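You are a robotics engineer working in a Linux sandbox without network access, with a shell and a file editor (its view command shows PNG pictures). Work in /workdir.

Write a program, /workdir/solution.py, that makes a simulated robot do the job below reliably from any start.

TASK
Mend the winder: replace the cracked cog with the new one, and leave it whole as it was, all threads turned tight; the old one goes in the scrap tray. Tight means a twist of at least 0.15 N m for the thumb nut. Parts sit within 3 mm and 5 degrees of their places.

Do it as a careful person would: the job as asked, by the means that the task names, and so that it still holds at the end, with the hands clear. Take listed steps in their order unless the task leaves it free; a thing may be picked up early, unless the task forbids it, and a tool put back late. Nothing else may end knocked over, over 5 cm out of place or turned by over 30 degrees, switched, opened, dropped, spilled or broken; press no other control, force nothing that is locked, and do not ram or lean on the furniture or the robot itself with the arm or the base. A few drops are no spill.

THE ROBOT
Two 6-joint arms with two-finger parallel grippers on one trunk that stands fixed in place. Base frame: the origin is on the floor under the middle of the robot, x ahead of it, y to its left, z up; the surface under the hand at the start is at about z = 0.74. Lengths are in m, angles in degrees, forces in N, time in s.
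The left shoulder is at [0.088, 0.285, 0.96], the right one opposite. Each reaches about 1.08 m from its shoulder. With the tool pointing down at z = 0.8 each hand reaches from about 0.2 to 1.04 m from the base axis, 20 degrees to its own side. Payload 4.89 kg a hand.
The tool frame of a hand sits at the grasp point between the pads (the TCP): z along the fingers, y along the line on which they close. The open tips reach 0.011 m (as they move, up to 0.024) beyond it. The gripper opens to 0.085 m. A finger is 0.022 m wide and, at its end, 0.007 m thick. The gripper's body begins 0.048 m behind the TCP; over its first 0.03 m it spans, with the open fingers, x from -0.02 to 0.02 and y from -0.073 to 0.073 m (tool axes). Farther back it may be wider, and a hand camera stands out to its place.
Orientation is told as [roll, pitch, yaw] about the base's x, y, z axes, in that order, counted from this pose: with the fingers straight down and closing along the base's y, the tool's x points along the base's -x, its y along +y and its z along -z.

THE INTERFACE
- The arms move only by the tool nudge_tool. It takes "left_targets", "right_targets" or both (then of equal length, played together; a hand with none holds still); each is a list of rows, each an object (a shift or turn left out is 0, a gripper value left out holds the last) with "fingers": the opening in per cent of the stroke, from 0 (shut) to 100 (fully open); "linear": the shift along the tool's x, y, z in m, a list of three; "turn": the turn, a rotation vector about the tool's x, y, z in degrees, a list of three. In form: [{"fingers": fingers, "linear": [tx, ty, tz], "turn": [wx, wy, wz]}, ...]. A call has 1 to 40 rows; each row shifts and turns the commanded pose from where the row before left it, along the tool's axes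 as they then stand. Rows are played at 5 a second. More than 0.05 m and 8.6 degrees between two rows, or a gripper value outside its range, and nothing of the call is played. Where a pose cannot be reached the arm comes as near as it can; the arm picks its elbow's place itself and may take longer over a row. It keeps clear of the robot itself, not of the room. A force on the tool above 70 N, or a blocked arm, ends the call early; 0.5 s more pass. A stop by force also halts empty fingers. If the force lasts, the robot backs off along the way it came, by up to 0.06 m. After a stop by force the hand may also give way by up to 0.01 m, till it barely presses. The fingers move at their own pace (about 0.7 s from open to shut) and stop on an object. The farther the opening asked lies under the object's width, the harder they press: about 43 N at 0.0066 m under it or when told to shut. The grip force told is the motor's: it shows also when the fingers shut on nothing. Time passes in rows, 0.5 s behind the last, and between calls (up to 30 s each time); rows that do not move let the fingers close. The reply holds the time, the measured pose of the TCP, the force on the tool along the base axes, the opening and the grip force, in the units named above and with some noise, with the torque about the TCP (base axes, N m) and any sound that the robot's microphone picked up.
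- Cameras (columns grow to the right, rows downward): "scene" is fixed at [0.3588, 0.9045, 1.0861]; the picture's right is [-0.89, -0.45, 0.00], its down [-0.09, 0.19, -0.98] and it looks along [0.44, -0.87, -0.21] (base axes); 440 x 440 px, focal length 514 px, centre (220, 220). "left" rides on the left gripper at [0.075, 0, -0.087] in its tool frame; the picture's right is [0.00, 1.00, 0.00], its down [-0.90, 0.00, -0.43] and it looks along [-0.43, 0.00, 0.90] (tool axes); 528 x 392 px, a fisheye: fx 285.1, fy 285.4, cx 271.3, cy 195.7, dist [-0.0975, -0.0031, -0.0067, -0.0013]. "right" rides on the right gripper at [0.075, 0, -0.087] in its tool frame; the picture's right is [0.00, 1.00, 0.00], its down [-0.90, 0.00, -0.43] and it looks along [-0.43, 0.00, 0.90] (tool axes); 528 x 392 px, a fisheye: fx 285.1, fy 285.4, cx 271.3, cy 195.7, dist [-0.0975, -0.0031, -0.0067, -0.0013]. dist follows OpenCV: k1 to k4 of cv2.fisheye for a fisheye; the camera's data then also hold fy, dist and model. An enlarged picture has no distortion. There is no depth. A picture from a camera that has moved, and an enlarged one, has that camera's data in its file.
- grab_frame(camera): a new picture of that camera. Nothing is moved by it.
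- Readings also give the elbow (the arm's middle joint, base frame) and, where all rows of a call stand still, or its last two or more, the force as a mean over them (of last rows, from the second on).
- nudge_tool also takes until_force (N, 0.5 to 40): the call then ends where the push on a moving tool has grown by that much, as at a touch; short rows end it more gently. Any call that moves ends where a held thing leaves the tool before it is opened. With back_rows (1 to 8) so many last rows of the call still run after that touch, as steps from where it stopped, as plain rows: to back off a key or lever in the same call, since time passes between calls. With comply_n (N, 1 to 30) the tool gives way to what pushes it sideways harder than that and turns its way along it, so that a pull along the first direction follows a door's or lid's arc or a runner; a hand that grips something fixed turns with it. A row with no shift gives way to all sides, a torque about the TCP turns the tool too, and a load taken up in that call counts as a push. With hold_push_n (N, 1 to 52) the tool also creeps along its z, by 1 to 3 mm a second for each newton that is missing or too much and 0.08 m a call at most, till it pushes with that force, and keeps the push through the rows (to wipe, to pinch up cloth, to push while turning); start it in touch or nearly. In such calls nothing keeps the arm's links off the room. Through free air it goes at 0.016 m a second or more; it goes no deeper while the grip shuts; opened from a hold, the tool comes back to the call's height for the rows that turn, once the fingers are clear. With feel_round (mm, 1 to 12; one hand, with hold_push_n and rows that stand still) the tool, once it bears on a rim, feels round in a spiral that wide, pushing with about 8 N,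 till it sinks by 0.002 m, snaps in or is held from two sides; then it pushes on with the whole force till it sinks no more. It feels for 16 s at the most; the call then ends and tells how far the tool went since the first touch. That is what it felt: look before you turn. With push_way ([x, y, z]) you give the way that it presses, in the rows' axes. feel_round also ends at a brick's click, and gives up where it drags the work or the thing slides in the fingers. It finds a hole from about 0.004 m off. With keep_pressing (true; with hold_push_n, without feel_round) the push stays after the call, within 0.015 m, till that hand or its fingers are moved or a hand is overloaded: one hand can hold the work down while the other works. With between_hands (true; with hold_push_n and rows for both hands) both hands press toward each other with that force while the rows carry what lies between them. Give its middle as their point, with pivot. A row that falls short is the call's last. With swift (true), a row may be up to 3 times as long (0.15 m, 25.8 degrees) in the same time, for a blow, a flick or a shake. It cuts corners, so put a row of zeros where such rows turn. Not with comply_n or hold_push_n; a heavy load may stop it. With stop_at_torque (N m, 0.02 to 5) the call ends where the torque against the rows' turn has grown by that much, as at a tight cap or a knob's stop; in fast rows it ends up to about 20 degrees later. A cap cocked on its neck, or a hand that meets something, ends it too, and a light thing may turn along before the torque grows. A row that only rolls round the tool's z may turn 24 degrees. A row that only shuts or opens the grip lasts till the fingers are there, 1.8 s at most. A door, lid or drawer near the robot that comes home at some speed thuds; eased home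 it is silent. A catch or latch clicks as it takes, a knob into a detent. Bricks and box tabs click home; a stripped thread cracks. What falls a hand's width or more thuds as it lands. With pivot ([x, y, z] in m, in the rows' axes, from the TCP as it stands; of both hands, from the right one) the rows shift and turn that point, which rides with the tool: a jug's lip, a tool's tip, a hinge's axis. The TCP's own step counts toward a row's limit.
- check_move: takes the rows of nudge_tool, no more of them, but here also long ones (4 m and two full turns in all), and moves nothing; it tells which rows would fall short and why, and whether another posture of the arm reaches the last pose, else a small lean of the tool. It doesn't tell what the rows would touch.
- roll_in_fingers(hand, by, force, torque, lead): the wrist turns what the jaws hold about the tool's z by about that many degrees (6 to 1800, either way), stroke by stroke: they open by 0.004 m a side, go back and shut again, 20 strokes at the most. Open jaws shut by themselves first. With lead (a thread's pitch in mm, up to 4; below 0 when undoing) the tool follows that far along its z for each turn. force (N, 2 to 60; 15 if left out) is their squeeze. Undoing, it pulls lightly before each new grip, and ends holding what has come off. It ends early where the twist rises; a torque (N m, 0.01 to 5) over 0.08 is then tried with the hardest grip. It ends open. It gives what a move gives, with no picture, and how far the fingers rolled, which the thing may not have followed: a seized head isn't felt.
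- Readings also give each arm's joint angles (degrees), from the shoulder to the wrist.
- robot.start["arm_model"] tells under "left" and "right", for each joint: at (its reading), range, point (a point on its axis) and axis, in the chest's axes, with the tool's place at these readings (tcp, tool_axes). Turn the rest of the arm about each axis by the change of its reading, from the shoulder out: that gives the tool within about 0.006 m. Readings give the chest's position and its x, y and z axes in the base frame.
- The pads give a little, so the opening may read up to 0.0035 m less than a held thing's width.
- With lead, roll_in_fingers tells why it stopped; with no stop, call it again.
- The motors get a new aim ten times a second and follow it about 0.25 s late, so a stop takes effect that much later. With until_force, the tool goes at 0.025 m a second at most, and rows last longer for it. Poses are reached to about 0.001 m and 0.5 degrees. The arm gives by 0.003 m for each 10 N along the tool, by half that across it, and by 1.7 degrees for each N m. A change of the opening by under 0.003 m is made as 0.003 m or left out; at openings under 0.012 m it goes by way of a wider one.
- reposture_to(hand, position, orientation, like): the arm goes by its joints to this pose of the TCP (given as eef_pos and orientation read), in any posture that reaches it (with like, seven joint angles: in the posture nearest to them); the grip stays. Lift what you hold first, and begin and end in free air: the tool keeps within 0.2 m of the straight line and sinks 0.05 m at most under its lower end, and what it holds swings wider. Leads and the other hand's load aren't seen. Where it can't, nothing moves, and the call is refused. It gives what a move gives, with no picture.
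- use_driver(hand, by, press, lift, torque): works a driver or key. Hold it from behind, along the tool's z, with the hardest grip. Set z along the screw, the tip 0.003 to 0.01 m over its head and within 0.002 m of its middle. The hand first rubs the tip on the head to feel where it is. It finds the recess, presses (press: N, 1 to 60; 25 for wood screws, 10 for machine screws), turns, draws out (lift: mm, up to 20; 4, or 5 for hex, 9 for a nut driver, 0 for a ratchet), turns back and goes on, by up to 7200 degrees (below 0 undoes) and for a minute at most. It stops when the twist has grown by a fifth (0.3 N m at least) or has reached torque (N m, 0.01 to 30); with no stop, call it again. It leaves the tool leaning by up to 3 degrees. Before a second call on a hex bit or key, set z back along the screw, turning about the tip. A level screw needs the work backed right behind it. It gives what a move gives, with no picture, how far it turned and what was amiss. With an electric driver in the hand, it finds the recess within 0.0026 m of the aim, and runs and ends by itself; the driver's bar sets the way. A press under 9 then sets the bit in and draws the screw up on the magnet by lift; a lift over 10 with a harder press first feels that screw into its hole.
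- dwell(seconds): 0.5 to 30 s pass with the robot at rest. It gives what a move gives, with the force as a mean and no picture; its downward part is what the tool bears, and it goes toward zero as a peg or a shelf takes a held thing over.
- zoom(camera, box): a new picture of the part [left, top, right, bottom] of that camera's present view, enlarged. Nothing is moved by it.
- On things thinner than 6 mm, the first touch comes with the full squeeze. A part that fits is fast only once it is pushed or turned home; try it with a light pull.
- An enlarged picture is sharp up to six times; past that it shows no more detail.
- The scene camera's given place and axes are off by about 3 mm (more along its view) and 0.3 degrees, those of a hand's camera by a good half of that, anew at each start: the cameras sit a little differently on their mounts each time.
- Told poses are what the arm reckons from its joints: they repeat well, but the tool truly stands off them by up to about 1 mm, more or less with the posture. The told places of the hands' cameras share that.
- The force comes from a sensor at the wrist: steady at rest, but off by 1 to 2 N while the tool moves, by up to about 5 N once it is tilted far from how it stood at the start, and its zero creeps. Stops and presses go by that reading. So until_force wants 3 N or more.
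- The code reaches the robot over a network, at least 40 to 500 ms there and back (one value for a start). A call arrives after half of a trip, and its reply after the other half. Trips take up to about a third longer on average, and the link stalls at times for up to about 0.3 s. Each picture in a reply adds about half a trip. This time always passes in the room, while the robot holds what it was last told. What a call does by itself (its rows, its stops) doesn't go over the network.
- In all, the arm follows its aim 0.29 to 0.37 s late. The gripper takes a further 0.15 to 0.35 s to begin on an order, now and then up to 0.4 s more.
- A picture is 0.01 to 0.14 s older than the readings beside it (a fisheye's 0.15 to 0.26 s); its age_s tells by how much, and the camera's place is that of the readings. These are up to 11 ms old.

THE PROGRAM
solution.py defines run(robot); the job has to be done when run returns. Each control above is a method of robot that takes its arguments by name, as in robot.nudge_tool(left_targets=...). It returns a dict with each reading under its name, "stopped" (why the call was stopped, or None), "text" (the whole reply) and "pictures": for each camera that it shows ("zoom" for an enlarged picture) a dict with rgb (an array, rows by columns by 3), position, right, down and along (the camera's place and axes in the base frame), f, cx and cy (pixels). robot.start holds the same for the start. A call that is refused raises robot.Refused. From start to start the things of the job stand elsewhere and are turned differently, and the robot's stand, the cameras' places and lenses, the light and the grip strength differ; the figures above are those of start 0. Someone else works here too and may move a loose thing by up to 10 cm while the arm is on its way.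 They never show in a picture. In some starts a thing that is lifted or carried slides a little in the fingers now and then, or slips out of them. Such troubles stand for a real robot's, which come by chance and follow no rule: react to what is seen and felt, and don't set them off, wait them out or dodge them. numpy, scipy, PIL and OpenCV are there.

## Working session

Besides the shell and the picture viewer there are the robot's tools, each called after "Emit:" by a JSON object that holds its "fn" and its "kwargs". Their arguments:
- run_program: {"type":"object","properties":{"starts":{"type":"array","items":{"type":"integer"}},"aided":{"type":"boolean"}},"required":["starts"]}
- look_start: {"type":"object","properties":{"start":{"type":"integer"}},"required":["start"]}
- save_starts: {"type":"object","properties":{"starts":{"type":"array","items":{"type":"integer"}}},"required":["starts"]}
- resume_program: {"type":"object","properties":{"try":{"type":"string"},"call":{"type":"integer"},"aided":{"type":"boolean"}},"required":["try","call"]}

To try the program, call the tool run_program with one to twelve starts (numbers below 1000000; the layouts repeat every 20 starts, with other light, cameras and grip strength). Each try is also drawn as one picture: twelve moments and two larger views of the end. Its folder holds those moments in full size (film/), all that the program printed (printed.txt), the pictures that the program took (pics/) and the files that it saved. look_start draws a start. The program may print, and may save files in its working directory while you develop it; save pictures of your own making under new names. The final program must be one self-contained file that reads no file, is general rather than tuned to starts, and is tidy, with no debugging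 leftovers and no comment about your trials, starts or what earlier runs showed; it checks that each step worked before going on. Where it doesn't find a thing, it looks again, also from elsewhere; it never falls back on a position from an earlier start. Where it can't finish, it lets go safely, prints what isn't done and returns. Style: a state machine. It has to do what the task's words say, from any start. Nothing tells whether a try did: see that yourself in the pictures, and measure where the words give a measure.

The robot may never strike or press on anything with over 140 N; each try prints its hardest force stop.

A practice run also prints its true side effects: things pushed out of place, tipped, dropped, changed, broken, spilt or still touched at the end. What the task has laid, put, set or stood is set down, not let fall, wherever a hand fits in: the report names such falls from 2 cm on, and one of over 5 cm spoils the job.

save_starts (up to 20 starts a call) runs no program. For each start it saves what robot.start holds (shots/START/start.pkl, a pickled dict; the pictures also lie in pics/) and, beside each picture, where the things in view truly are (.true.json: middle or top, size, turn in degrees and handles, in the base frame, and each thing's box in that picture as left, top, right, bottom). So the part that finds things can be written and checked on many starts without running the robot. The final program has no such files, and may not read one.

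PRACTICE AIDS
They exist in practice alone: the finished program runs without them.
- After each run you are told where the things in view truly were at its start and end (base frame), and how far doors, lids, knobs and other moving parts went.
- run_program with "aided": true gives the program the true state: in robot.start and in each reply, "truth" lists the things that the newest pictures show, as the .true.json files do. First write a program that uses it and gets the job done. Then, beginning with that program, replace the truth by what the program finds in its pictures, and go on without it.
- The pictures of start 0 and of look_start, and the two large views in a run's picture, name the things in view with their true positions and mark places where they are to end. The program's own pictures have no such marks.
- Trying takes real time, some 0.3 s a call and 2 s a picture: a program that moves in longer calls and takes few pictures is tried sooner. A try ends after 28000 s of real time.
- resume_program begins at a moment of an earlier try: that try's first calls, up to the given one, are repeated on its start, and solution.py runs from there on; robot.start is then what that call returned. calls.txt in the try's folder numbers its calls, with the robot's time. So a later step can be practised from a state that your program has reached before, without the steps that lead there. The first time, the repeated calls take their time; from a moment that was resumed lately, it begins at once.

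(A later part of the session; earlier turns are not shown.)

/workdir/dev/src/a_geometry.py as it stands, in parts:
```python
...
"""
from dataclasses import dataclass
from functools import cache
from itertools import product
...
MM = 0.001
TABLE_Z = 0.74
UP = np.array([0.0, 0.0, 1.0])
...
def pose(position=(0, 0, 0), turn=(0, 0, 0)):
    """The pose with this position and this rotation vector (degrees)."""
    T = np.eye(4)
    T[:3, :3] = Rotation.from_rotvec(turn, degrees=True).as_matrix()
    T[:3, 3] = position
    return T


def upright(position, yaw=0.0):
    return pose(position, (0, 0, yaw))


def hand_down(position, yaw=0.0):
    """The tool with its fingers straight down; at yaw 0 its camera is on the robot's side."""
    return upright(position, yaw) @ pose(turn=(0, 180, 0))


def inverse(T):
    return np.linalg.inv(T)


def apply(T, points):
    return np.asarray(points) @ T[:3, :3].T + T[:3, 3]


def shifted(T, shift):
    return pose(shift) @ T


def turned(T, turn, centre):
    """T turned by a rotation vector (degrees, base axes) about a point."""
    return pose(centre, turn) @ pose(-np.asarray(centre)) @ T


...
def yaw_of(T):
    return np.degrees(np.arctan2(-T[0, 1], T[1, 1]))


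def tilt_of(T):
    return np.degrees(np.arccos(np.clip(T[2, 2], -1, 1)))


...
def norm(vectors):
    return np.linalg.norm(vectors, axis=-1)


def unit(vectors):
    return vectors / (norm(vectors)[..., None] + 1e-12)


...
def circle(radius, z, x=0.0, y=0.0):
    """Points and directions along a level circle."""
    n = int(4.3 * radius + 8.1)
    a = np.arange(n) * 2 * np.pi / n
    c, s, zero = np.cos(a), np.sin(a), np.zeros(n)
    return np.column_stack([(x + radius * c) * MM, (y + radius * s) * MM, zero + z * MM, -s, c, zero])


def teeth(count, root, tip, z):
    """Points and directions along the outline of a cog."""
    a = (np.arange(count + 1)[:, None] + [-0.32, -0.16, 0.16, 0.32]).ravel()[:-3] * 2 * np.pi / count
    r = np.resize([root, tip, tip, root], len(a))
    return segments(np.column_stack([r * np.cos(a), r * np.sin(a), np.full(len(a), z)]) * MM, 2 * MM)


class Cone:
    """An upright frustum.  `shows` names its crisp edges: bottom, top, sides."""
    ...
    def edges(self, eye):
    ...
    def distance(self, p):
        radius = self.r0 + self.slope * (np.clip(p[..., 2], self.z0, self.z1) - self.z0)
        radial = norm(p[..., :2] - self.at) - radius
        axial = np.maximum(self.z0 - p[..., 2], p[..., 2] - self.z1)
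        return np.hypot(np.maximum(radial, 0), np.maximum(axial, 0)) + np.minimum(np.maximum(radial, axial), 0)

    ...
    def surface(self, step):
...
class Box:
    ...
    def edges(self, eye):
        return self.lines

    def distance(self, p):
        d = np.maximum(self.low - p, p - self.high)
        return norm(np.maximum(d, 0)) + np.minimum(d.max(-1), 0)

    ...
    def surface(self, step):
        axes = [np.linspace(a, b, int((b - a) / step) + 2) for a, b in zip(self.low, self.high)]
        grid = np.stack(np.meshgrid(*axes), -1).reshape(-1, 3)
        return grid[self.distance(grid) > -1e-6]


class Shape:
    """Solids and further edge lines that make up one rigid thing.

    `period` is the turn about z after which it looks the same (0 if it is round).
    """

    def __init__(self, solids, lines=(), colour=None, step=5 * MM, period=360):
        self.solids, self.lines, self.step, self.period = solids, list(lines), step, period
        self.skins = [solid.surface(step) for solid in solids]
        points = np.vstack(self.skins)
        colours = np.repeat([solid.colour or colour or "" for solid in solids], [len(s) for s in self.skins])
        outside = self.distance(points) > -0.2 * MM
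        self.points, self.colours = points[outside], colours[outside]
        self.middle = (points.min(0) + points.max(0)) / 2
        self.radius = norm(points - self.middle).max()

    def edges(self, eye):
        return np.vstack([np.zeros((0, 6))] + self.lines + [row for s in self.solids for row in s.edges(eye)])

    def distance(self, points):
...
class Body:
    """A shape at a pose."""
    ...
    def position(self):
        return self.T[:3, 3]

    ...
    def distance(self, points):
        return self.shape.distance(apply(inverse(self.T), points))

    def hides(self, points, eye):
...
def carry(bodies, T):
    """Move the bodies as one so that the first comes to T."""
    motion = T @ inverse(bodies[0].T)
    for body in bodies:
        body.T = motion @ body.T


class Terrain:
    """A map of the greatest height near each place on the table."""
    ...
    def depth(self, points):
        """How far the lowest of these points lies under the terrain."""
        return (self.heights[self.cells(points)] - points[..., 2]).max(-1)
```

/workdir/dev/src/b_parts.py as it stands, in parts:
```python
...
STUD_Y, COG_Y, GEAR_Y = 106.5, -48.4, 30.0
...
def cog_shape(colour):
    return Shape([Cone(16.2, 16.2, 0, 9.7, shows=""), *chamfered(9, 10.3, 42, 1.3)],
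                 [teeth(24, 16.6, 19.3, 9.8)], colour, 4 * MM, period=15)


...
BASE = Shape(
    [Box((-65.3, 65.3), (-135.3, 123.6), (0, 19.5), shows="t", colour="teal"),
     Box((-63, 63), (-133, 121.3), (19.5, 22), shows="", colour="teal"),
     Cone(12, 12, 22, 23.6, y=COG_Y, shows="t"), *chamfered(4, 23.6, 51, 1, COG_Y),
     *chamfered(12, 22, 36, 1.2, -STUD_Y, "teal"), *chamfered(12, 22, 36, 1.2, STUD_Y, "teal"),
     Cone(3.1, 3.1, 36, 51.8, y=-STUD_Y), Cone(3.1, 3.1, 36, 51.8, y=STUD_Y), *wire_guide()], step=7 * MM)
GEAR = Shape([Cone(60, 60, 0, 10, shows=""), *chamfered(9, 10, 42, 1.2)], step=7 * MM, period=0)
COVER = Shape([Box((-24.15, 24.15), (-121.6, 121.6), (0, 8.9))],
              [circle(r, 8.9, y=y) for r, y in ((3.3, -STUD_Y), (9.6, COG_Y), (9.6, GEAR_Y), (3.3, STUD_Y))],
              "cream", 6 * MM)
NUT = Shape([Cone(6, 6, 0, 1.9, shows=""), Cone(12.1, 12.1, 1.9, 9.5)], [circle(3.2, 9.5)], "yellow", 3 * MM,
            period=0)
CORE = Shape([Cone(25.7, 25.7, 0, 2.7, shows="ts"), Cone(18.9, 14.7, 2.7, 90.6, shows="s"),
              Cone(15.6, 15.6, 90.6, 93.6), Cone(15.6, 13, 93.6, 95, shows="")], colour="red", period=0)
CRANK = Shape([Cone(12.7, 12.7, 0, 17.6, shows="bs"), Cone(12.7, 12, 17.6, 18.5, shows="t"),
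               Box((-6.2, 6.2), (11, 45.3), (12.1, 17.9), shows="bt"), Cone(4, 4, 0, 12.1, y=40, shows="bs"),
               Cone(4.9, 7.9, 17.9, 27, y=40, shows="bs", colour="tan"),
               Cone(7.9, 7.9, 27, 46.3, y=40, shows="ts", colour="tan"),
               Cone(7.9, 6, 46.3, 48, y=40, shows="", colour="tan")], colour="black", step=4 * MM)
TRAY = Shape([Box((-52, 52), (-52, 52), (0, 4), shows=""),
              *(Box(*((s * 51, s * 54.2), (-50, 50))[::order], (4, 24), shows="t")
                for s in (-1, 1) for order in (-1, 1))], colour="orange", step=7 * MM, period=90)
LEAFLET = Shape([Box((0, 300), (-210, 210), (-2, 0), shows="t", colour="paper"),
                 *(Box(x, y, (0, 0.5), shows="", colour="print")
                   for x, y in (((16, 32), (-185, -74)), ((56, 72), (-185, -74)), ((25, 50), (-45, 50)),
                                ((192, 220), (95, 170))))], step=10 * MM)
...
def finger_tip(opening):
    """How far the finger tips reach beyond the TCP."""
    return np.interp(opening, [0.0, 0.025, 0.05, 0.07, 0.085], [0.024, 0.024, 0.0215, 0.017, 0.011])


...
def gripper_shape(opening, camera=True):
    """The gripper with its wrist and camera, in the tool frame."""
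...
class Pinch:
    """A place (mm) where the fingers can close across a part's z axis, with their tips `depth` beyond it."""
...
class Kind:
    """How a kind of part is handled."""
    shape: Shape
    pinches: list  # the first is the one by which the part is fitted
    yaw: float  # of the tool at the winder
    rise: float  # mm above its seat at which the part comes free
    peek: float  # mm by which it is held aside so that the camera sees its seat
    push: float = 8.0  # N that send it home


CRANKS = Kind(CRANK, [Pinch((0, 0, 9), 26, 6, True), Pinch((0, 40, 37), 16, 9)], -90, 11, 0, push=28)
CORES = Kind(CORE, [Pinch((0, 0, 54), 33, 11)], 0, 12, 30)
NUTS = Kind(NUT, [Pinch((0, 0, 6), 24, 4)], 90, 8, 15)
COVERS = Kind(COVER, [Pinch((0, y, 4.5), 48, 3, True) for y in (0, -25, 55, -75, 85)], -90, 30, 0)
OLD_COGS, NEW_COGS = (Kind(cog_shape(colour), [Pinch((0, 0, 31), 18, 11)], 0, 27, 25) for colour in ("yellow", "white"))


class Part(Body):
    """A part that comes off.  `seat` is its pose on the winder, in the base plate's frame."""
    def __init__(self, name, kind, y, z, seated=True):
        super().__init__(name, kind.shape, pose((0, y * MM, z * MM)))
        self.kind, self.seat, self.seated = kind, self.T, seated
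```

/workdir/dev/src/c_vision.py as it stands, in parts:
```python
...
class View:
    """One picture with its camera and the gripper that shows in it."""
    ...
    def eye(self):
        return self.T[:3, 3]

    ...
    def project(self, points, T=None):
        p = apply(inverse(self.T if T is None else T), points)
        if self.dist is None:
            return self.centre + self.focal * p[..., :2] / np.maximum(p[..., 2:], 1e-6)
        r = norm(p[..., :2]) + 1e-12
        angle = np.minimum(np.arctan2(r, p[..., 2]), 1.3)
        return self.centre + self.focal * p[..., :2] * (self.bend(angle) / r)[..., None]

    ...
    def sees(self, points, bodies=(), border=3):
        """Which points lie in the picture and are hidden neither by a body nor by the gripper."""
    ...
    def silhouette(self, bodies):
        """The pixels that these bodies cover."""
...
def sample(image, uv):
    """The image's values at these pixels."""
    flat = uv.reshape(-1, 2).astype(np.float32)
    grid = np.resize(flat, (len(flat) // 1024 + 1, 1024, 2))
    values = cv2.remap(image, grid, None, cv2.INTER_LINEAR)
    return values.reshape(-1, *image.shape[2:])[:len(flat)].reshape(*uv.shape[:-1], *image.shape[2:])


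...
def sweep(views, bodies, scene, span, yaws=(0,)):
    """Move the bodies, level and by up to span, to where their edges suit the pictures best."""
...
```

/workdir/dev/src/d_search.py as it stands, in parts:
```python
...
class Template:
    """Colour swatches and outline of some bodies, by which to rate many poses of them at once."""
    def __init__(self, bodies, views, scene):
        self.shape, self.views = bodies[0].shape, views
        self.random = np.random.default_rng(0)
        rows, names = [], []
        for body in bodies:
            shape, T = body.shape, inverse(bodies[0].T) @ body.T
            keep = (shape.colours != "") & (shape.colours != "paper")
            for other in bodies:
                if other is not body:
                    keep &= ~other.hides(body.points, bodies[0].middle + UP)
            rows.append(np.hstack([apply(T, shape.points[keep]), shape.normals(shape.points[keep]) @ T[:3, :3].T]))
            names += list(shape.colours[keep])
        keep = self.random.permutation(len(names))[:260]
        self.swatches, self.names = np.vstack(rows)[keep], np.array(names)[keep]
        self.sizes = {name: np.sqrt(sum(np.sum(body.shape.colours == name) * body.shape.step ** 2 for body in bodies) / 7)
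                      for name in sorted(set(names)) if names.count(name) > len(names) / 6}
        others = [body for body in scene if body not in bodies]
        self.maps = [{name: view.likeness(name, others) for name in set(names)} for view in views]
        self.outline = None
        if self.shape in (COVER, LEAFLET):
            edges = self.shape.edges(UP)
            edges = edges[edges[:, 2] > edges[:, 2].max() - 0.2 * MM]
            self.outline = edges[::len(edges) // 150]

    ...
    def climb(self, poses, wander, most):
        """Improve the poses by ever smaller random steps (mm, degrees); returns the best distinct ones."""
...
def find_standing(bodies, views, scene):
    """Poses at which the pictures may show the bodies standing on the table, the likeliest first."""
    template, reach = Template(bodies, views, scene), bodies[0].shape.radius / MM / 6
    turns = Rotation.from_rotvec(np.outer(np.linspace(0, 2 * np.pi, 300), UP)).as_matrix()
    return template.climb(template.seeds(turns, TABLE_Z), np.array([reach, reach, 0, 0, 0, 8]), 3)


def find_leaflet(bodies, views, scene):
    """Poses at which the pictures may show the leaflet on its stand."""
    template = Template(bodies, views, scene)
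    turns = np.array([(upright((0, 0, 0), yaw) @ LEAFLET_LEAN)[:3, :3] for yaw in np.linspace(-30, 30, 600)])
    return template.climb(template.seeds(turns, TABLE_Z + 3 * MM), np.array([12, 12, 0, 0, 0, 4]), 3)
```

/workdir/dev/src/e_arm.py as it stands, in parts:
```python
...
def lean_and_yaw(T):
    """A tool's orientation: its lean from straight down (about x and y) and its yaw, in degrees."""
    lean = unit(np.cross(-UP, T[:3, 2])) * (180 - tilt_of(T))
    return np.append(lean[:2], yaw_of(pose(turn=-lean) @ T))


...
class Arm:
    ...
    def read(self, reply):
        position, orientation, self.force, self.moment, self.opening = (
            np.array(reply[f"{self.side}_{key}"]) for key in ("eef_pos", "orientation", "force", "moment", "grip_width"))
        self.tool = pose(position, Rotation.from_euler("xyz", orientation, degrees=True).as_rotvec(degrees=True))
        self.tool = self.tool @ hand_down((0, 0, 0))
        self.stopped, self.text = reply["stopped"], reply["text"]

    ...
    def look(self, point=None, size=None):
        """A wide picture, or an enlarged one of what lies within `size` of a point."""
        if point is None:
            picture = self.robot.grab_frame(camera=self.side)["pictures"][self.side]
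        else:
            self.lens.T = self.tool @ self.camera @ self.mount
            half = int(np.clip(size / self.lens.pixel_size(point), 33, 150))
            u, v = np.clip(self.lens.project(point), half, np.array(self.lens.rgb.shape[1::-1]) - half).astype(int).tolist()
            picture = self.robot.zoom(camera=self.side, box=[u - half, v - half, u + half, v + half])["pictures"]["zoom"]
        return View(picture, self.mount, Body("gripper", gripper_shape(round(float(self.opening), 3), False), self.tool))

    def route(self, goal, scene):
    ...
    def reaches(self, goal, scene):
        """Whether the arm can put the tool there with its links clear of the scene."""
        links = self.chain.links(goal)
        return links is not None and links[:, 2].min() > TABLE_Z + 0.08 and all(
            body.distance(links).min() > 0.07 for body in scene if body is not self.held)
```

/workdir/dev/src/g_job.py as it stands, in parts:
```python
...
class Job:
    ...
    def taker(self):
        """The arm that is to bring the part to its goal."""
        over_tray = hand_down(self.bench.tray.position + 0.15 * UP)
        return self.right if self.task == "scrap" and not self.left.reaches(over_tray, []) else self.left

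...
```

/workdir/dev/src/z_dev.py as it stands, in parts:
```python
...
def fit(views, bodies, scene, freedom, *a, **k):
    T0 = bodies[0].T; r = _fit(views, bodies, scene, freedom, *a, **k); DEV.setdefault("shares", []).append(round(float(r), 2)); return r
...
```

```bash
cd /workdir; cp -r dev/src dev/src_v1; python3 - <<'E'
def edit(p,*pairs):
    s=open(p).read()
    for a,b in pairs:
        assert s.count(a)==1,(p,a,s.count(a))
        s=s.replace(a,b)
    open(p,'w').write(s)
edit('dev/src/a_geometry.py',
('''from dataclasses import dataclass
''','''from contextlib import suppress
from dataclasses import dataclass
'''),
('''    `period` is the turn about z after which it looks the same (0 if it is round).
    """

    def __init__(self, solids, lines=(), colour=None, step=5 * MM, period=360):
        self.solids, self.lines, self.step, self.period = solids, list(lines), step, period
        self.skins = [solid.surface(step) for solid in solids]
        points = np.vstack(self.skins)
        colours = np.repeat([solid.colour or colour or "" for solid in solids], [len(s) for s in self.skins])
''','''    The lines `under` show only from below.  `period` is the turn about z after which the
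    thing looks the same (0 if it is round).
    """

    def __init__(self, solids, lines=(), under=(), colour="", step=5 * MM, period=360):
        self.solids, self.lines, self.under, self.step, self.period = solids, list(lines), list(under), step, period
        self.skins = [solid.surface(step) for solid in solids]
        pieces = self.skins + [line[::3, :3] for line in self.lines + self.under]
        names = [solid.colour or colour for solid in solids] + [""] * (len(pieces) - len(solids))
        points, colours = np.vstack(pieces), np.repeat(names, [len(piece) for piece in pieces])
'''),
('''        return np.vstack([np.zeros((0, 6))] + self.lines + [row for s in self.solids for row in s.edges(eye)])
''','''        rows = self.lines + [row for solid in self.solids for row in solid.edges(eye)]
        return np.vstack([np.zeros((0, 6))] + rows + (self.under if eye[2] < 0 else []))
'''),
('''        return self.shape.distance(apply(inverse(self.T), points))
''','''        return self.shape.distance(apply(inverse(self.T), points))
'''))
edit('dev/src/b_parts.py',
('''[teeth(24, 16.6, 19.3, 9.8)], colour, 4 * MM, period=15)''','''[teeth(24, 16.6, 19.3, 9.8)], [teeth(24, 16.6, 19.3, 0), circle(4.3, 0)], colour, 4 * MM, period=15)'''),
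('''              "cream", 6 * MM)''','''              colour="cream", step=6 * MM)'''),
('''Cone(12.1, 12.1, 1.9, 9.5)], [circle(3.2, 9.5)], "yellow", 3 * MM,
            period=0)''','''Cone(12.1, 12.1, 1.9, 9.5)], [circle(3.2, 9.5)],
            [circle(6, 0), circle(3.2, 0)], "yellow", 3 * MM, period=0)'''),
('''Cone(15.6, 13, 93.6, 95, shows="")], colour="red", period=0)''','''Cone(15.6, 13, 93.6, 95, shows="")],
             under=[circle(25.7, 0), circle(9.3, 0)], colour="red", period=0)'''),
('''((s * 51, s * 54.2), (-50, 50))[::order], (4, 24), shows="t")''','''((s * 51.6, s * 54.8), (-48, 48))[::order], (4, 23.5), shows="t")'''),
('''    push: float = 8.0  # N that send it home
''','''    rests: list  # pairs of turns about z and then x that lay it down in a way other than upright
'''),
('''CRANKS = Kind(CRANK, [Pinch((0, 0, 9), 26, 6, True), Pinch((0, 40, 37), 16, 9)], -90, 11, 0, push=28)
CORES = Kind(CORE, [Pinch((0, 0, 54), 33, 11)], 0, 12, 30)
NUTS = Kind(NUT, [Pinch((0, 0, 6), 24, 4)], 90, 8, 15)
COVERS = Kind(COVER, [Pinch((0, y, 4.5), 48, 3, True) for y in (0, -25, 55, -75, 85)], -90, 30, 0)
OLD_COGS, NEW_COGS = (Kind(cog_shape(colour), [Pinch((0, 0, 31), 18, 11)], 0, 27, 25) for colour in ("yellow", "white"))
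''','''CRANKS = Kind(CRANK, [Pinch((0, 0, 9), 26, 6, True), Pinch((0, 40, 37), 16, 9)], -90, 11, 0, [(97, 90), (-97, 90)])
CORES = Kind(CORE, [Pinch((0, 0, 54), 33, 11)], 0, 12, 30, [(0, 96)])
NUTS = Kind(NUT, [Pinch((0, 0, 6), 24, 4)], 90, 8, 15, [(0, 90), (0, 180)])
COVERS = Kind(COVER, [Pinch((0, y, 4.5), 48, 3, True) for y in (0, -25, 55, -75, 85)], -90, 30, 0, [])
OLD_COGS, NEW_COGS = (Kind(cog_shape(colour), [Pinch((0, 0, 31), 18, 11)], 0, 27, 25, [(0, 108), (0, 180)])
                      for colour in ("yellow", "white"))
'''),
('''        self.kind, self.seat, self.seated = kind, self.T, seated
''','''        self.kind, self.seat, self.seated = kind, self.T, seated
        self.untouched = True

    def resting_turns(self):
        """The rotations with which the part lies still on a level face."""
        return Rotation.from_euler("zx", [(0, 0)] + self.kind.rests, degrees=True)
'''))
edit('dev/src/d_search.py',
('''        self.sizes = {name: np.sqrt(sum(np.sum(body.shape.colours == name) * body.shape.step ** 2 for body in bodies) / 7)
                      for name in sorted(set(names)) if names.count(name) > len(names) / 6}
''','''        self.sizes = {name: np.sqrt(sum(np.sum(body.shape.colours == name) * body.shape.step ** 2 / 7
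                                        for body in bodies))
                      for name in sorted(set(names)) if names.count(name) > len(names) / 6}
'''),
('''def find_leaflet(''','''def find_lying(part, views, scene, near=None):
    """Poses at which the pictures may show a part, however it has fallen, the likeliest first."""
    template, count, radius = Template([part], views, scene), 700, part.shape.radius / MM
    random, rests = template.random, part.resting_turns()
    leans = Rotation.from_rotvec(random.normal(size=(count, 3)) * random.choice([0, 0.15, 0.5], (count, 1)))
    yaws = Rotation.from_rotvec(np.outer(random.uniform(0, 2 * np.pi, count), UP))
    turns = (yaws * leans * rests[random.integers(len(rests), size=count)]).as_matrix()
    seeds = template.seeds(turns, TABLE_Z + random.choice([0, 0, 0, 22, 22, 34, 45, 60], count) * MM)
    if near is not None and len(seeds):
        seeds = seeds[norm(seeds[:, :3, :3] @ part.shape.middle + seeds[:, :3, 3] - near) < part.shape.radius + 0.02]
    return template.climb(seeds, np.array(3 * [min(radius / 4, 10)] + 3 * [min(700 / radius, 25)]), 6)


def find_leaflet('''))
edit('dev/src/e_arm.py',
('''        position, orientation, self.force, self.moment, self.opening = (
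            np.array(reply[f"{self.side}_{key}"]) for key in ("eef_pos", "orientation", "force", "moment", "grip_width"))
''','''        keys = "eef_pos", "orientation", "force", "moment", "grip_width"
        position, orientation, self.force, self.moment, self.opening = (reply[f"{self.side}_{key}"] for key in keys)
        self.force, self.moment = np.array(self.force), np.array(self.moment)
'''),
('''            u, v = np.clip(self.lens.project(point), half, np.array(self.lens.rgb.shape[1::-1]) - half).astype(int).tolist()
''','''            most = np.array(self.lens.rgb.shape[1::-1]) - half
            u, v = np.clip(self.lens.project(point), half, most).astype(int).tolist()
'''),
('''        return View(picture, self.mount, Body("gripper", gripper_shape(round(float(self.opening), 3), False), self.tool))
''','''        return View(picture, self.mount, Body("gripper", gripper_shape(round(self.opening, 3), False), self.tool))

    def close_up(self, body):
        return self.look(body.middle, min(body.shape.radius + 0.018, 0.1))
'''))
E
cat > dev/src/f_bench.py <<'E'
# ---------------------------------------------------------------- what stands on the table

SHOWN_WIDE, SHOWN_CLOSE = 0.3, 0.45  # share of a thing's edges that pictures must show for it to count as seen
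STEEPEST = 56  # degrees by which the tool may lean


@dataclass
class Grasp:
    pinch: Pinch
    T: np.ndarray  # the tool in the part's frame
    upright: bool  # the tool points along the part's z, so that the part can be fitted this way
    play: float = 20  # mm by which the open fingers are wider than the part

    @property
    def opening(self):
        return (self.pinch.width + self.play) * MM

    @property
    def point(self):
        return np.array(self.pinch.point) * MM


def grasps(part, yaw):
    """The ways to take a part as it lies, the best first."""
    axis, found = part.T[:3, 2], []
    for rank, pinch in enumerate(part.kind.pinches):
        if pinch.along_x:
            sides = [part.T[:3, 0]]
        elif 20 < tilt_of(part.T) < 160:
            sides = [unit(np.cross(upright((0, 0, 0), 0)[:3, 2], axis))]
        else:
            sides = [unit(np.cross(axis, upright((0, 0, 0), angle)[:3, 0])) for angle in range(0, 180, 30)]
        slants = [0] if part.seated else [0, 25, -25, 40, -40, 47, -47, 55, -55]
        for side, sign, slant, share in product(sides, (1, -1), slants, (1, 0.65, 0.35)):
            T = pose(apply(part.T, np.array(pinch.point) * MM))
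            T[:3, :3] = np.column_stack([np.cross(axis, sign * side), sign * side, -axis])
            T = T @ pose(turn=(0, slant, 0)) @ pose((share * pinch.depth * MM - finger_tip(pinch.width * MM)) * UP)
            *lean, tool_yaw = lean_and_yaw(T)
            if norm(lean) < STEEPEST and abs(tool_yaw) < 140:
                cost = 30 * rank + 60 * bool(slant) + abs(slant) + norm(lean) + abs(tool_yaw - yaw) / 6 - 60 * share
                straight = rank == 0 and slant == 0 and share > 0.5
                found += [(cost + 40 * (play < 20), Grasp(pinch, inverse(part.T) @ T, straight, play)) for play in (20, 8)]
    return [grasp for _, grasp in sorted(found, key=lambda entry: entry[0])]


class Bench:
    """The things on the table, as far as they are known."""

    def __init__(self):
        self.base, self.gear = Body("winder", BASE), Body("gear", GEAR, pose((0, GEAR_Y * MM, 24 * MM)))
        self.tray, self.leaflet = Body("tray", TRAY), Body("leaflet", LEAFLET)
        self.parts = {part.name: part for part in (
            Part("crank", CRANKS, GEAR_Y, 55), Part("core", CORES, COG_Y, 54),
            Part("left nut", NUTS, STUD_Y, 45), Part("right nut", NUTS, -STUD_Y, 45), Part("cover", COVERS, 0, 36),
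            Part("old cog", OLD_COGS, COG_Y, 24), Part("new cog", NEW_COGS, COG_Y, 24, seated=False))}
        self.scene = []
        self.inland = np.ones(Terrain.SIZE)  # how far each place is from the table's edge and from unknown things

    @property
    def winder(self):
        return [self.base, self.gear] + [part for part in self.parts.values() if part.seated]

    def others(self, *bodies):
        return [body for body in self.scene if body not in bodies]

    def seat(self, part):
        return self.base.T @ part.seat

    def in_place(self, part):
        off = inverse(self.seat(part)) @ part.T
        return norm(off[:3, 3]) < 2 * MM and (part.shape.period < 360 or abs(yaw_of(off)) < 3.5)

    def in_tray(self, part):
        place = apply(inverse(self.tray.T), part.middle)
        return abs(place[:2]).max() < 0.042 and place[2] < 0.028

    def plausible(self, bodies):
        """Whether the bodies rest on something and do not pass through other things."""
        points = bodies[0].points
        gaps = np.min([points[:, 2] - TABLE_Z] + [body.distance(points) for body in self.others(*bodies)], axis=0)
        return gaps.min() < 4 * MM and np.mean(gaps < -3 * MM) < 0.1

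    # ------------------------------------------------------------ seeing

    def adopt(self, bodies, tries, least, before):
        """Put the bodies at the best plausible one of these (share, pose) pairs; tells whether there is one."""
        for share, T in sorted(tries, key=lambda entry: -entry[0]):
            carry(bodies, T)
            if share > least and self.plausible(bodies):
                self.scene = self.others(*bodies) + bodies
                return True
        carry(bodies, before)
        return False

    def find(self, bodies, views):
        """Look for large bodies that stand on the table; tells whether the wide pictures show them."""
        scene, before, tries = self.others(*bodies), bodies[0].T, []
        search = find_leaflet if bodies[0] is self.leaflet else find_standing
        for T in search(bodies, views, scene):
            carry(bodies, T)
            sweep(views, bodies, scene, 8 * MM)
            tries.append((fit(views, bodies, scene, [8, 8, 0, 0, 0, 5], reaches=(6, 4, 3, 2, 1.5)), bodies[0].T))
        return self.adopt(bodies, tries, SHOWN_WIDE, before)

    def spots(self, part, views):
        """Places at which the wide pictures may show a part, the likeliest first."""
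        scene, before, spots = self.others(part), part.T, []
        for part.T in find_lying(part, views, scene) + find_standing([part], views, scene):
            if all(norm(part.middle - spot) > 0.02 for spot in spots) and part.middle[2] > TABLE_Z - 0.02:
                spots.append(part.middle)
        part.T = before
        return spots

    def guesses(self, part, spot, views):
        """Poses from which to fit a part that is thought to lie at a spot."""
        poses = find_lying(part, views, self.others(part), spot)
        middle = apply(poses[0], part.shape.middle) if poses else spot
        if part.kind is COVERS:
            poses += [T @ pose(turn=180 * UP) for T in poses]
        for rest, yaw in product(part.resting_turns().as_rotvec(degrees=True), range(0, 360, 24)):
            T = upright((0, 0, 0), yaw) @ pose(turn=rest)
            if part.kind is not COVERS and (part.shape.period == 360 or yaw < 50 or 20 < tilt_of(T) < 160):
                poses.append(shifted(T, middle - apply(T, part.shape.middle)))
        return poses + [self.seat(part)] * int(norm(apply(self.seat(part), part.shape.middle) - spot) < 0.03)

    def identify(self, part, spot, wide, close):
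        """Find how a part lies near a spot, from pictures taken from several sides; tells whether they show it."""
        scene, before, tries = self.others(part), part.T, []
        for part.T in self.guesses(part, spot, wide):
            sweep(close, [part], scene, 5 * MM)
            tries.append((fit(close, [part], scene, [3, 3, 3, 8, 8, 8], reaches=(4, 3, 2, 1.4)), part.T))
        rough, tries = sorted(tries, key=lambda entry: -entry[0])[:4], []
        for (_, T), spin in product(rough, (0, 5, -5) if part.shape.period == 15 else (0,)):
            part.T = T @ pose(turn=spin * UP)
            tries.append((fit(close, [part], scene, [2, 2, 2, 5, 5, 5], reaches=(2, 1.6, 1.2, 0.9, 0.7, 0.5)), part.T))
        if not self.adopt([part], tries, SHOWN_CLOSE, before):
            return False
        off = inverse(self.seat(part)) @ part.T
        part.seated = norm(off[:2, 3]) < 3 * MM and off[2, 3] < part.kind.rise * MM and tilt_of(off) < 4
        if part.seated:
            part.T = self.seat(part) @ upright(off[2, 3] * (off[2, 3] > 1.5 * MM) * UP, yaw_of(off))
        elif tilt_of(part.T) < 4 and part.position[2] < TABLE_Z + 2.5 * MM:
            part.T = upright((*part.position[:2], TABLE_Z), yaw_of(part.T))
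        return True

    def map_table(self, views):
        """Find the places that show neither bare table nor a known thing."""
        cells = np.dstack(np.mgrid[:Terrain.SIZE[0], :Terrain.SIZE[1]]) * Terrain.CELL + Terrain.CORNER
        places, votes = np.dstack([cells, np.full(Terrain.SIZE, TABLE_Z)]), 0
        for view in views:
            _, saturation, value, usable = view.colours()
            vote = np.where((saturation < 0.33) & (value > 0.3), 1, -1) * (usable & ~view.silhouette(self.scene))
            votes = votes + sample(vote.astype(np.float32), view.project(places))
        marked = cv2.morphologyEx((votes < 0).astype(np.uint8), cv2.MORPH_OPEN, np.ones((9, 9)))
        self.inland = cv2.distanceTransform(1 - marked, cv2.DIST_L2, 5) * Terrain.CELL

    def missing(self, view, arm):
        """The things within a wide picture that neither it nor a close look shows in their places."""
        missing = []
        for bodies in [self.winder] + [[body] for body in self.others(*self.winder, self.leaflet)]:
            if view.sees(bodies[0].middle[None], self.others(*bodies), border=40)[0]:
                before = bodies[0].T
                share = fit([view], bodies, self.scene, [2, 2, 0, 0, 0, 1], reaches=(3, 2, 1.5))
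                carry(bodies, before)
                if share < SHOWN_WIDE + 0.1 and not self.measure(bodies, [arm.close_up(bodies[0])]):
                    missing.append(bodies)
        return missing

    def measure(self, bodies, views, span=5 * MM):
        """Refine the place of bodies from close pictures; tells whether these show them."""
        before, period, yaws = bodies[0].T, bodies[0].shape.period, [0]
        if len(bodies) == 1 and period and tilt_of(before) < 20:
            yaws = np.arange(-7.5, 7, 2.5) if period == 15 else [-3, 0, 3]
        sweep(views, bodies, self.scene, span, yaws)
        share = fit(views, bodies, self.scene, [2, 2, 0, 0, 0, 3 * (period > 0 or tilt_of(before) > 20)])
        seen = share > (SHOWN_WIDE if bodies[0] is self.tray else SHOWN_CLOSE)
        if not seen:
            carry(bodies, before)
        return seen

    def measure_grip(self, arm, grasp, views):
        """Find how the held part sits in the fingers, where it may have slid; tells whether the pictures show it."""
        part, axes, tries = arm.held, arm.tool[:3, :3], []
        believed, spin = part.T, 3 * bool(part.shape.period)
        for swing, drop in ((0, 0), (-5, 1), (5, 1), (-11, 1.5), (11, 1.5), (0, 4)):
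            part.T = shifted(turned(believed, swing * axes[:, 1], apply(believed, grasp.point)), -drop * MM * UP)
            freedom = [2, 0.5, 0.1 if swing else 2, 0.4, 4, spin] if drop else [1.5, 0.5, 0.1, 0.3, 0.4, spin]
            sweep(views, [part], self.scene, 3 * MM)
            tries.append((fit(views, [part], self.scene, freedom, axes) - 0.035 * drop, part.T))
            if tries[0][0] > 0.93:
                break
        share, T = max(tries, key=lambda entry: entry[0])
        part.T = T if share > SHOWN_CLOSE else believed
        arm.in_hand = inverse(arm.tool) @ part.T
        return share > SHOWN_CLOSE

    # ------------------------------------------------------------ choosing grasps and places

    def has_room(self, part, T, grasp, tool):
        """Whether the fingers at the tool pose can open and draw back from the part at T without touching."""
        around = np.vstack([body.points for body in self.others(part)])
        around, own = around[norm(around - tool[:3, 3]) < 0.33], apply(T, part.shape.points)
        for opening, back in ((grasp.pinch.width * MM, 0), *product([grasp.opening], (0, 0.015, 0.04))):
            gripper = Body("gripper", gripper_shape(round(opening, 3)), tool @ pose(-back * UP))
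            if (gripper.points[:, 2].min() < TABLE_Z + 0.8 * MM or gripper.distance(around).min(initial=1) < MM
                    or gripper.distance(own).min() < (MM if opening == grasp.opening else -2 * MM)):
                return False
        return True

    def grasp(self, arm, part, upright_only):
        """The best way in which this arm can take the part, or None."""
        for grasp in grasps(part, -90 if part.seated and part.kind is NUTS else part.kind.yaw):
            tool = part.T @ grasp.T
            if (grasp.upright or not upright_only) and self.has_room(part, part.T, grasp, tool) and all(
                    arm.reaches(T, self.others(part)) for T in (tool, shifted(tool, 0.08 * UP))):
                return grasp
        return None

    def stances(self, arm):
        """Upright orientations for the held part, each with the yaw that the wrist has to make for it."""
        spun = [upright((0, 0, 0), yaw_of(arm.held.T) + yaw) for yaw in range(0, 360, 30)]
        yaws = [lean_and_yaw(T @ inverse(arm.in_hand))[2] for T in spun]
        return [(abs(yaw - lean_and_yaw(arm.aim)[2]), T) for T, yaw in zip(spun, yaws) if abs(yaw) < 140]

    def can_stand(self, arm, grasp, T):
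        tool = T @ inverse(arm.in_hand)
        return self.has_room(arm.held, T, grasp, tool) and all(
            arm.reaches(shifted(tool, lift * UP), self.scene) for lift in (0, 0.08))

    def tray_place(self, arm, grasp):
        """The pose in which this arm can stand the held part in the tray, or None."""
        stances = sorted(self.stances(arm), key=lambda entry: entry[0])[:5]
        places = (shifted(T, apply(self.tray.T, 4 * MM * UP)) for _, T in stances)
        return next((T for T in places if self.can_stand(arm, grasp, T)), None)

    def free_place(self, arm, grasp, wish, taker):
        """A pose on the bare table near `wish` for the held part, where the arm `taker` can get it; or None."""
        part, stances = arm.held, self.stances(arm)
        terrain, footprint = Terrain(self.others(part), 0.036), part.shape.points[::5] * [1, 1, 0]
        grid = product(np.arange(-0.18, 0.07, 0.015), np.arange(-0.45, 0.45, 0.015), [0])
        spots = apply(self.base.T, np.array(list(grid)))
        costs = norm((spots - wish)[:, :2]) + 3 * np.maximum(0.1 - self.inland[Terrain.cells(spots)], 0)
        costs = costs[:, None] + [0.001 * effort for effort, _ in stances]
        for spot, stance in zip(*np.unravel_index(np.argsort(costs, axis=None), costs.shape)):
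            T = shifted(stances[stance][1], spots[spot])
            points = apply(T, footprint)
            if (terrain.depth(points) < MM and self.inland[Terrain.cells(points)].min() > 0.03
                    and taker.reaches(hand_down(spots[spot] + 0.13 * UP), []) and self.can_stand(arm, grasp, T)):
                return T
        return None


E
sed -i 's/unit(np.cross(upright((0, 0, 0), 0)\[:3, 2\], axis))/unit(np.cross(UP, axis))/' dev/src/f_bench.py
```

```text
(no output)
```

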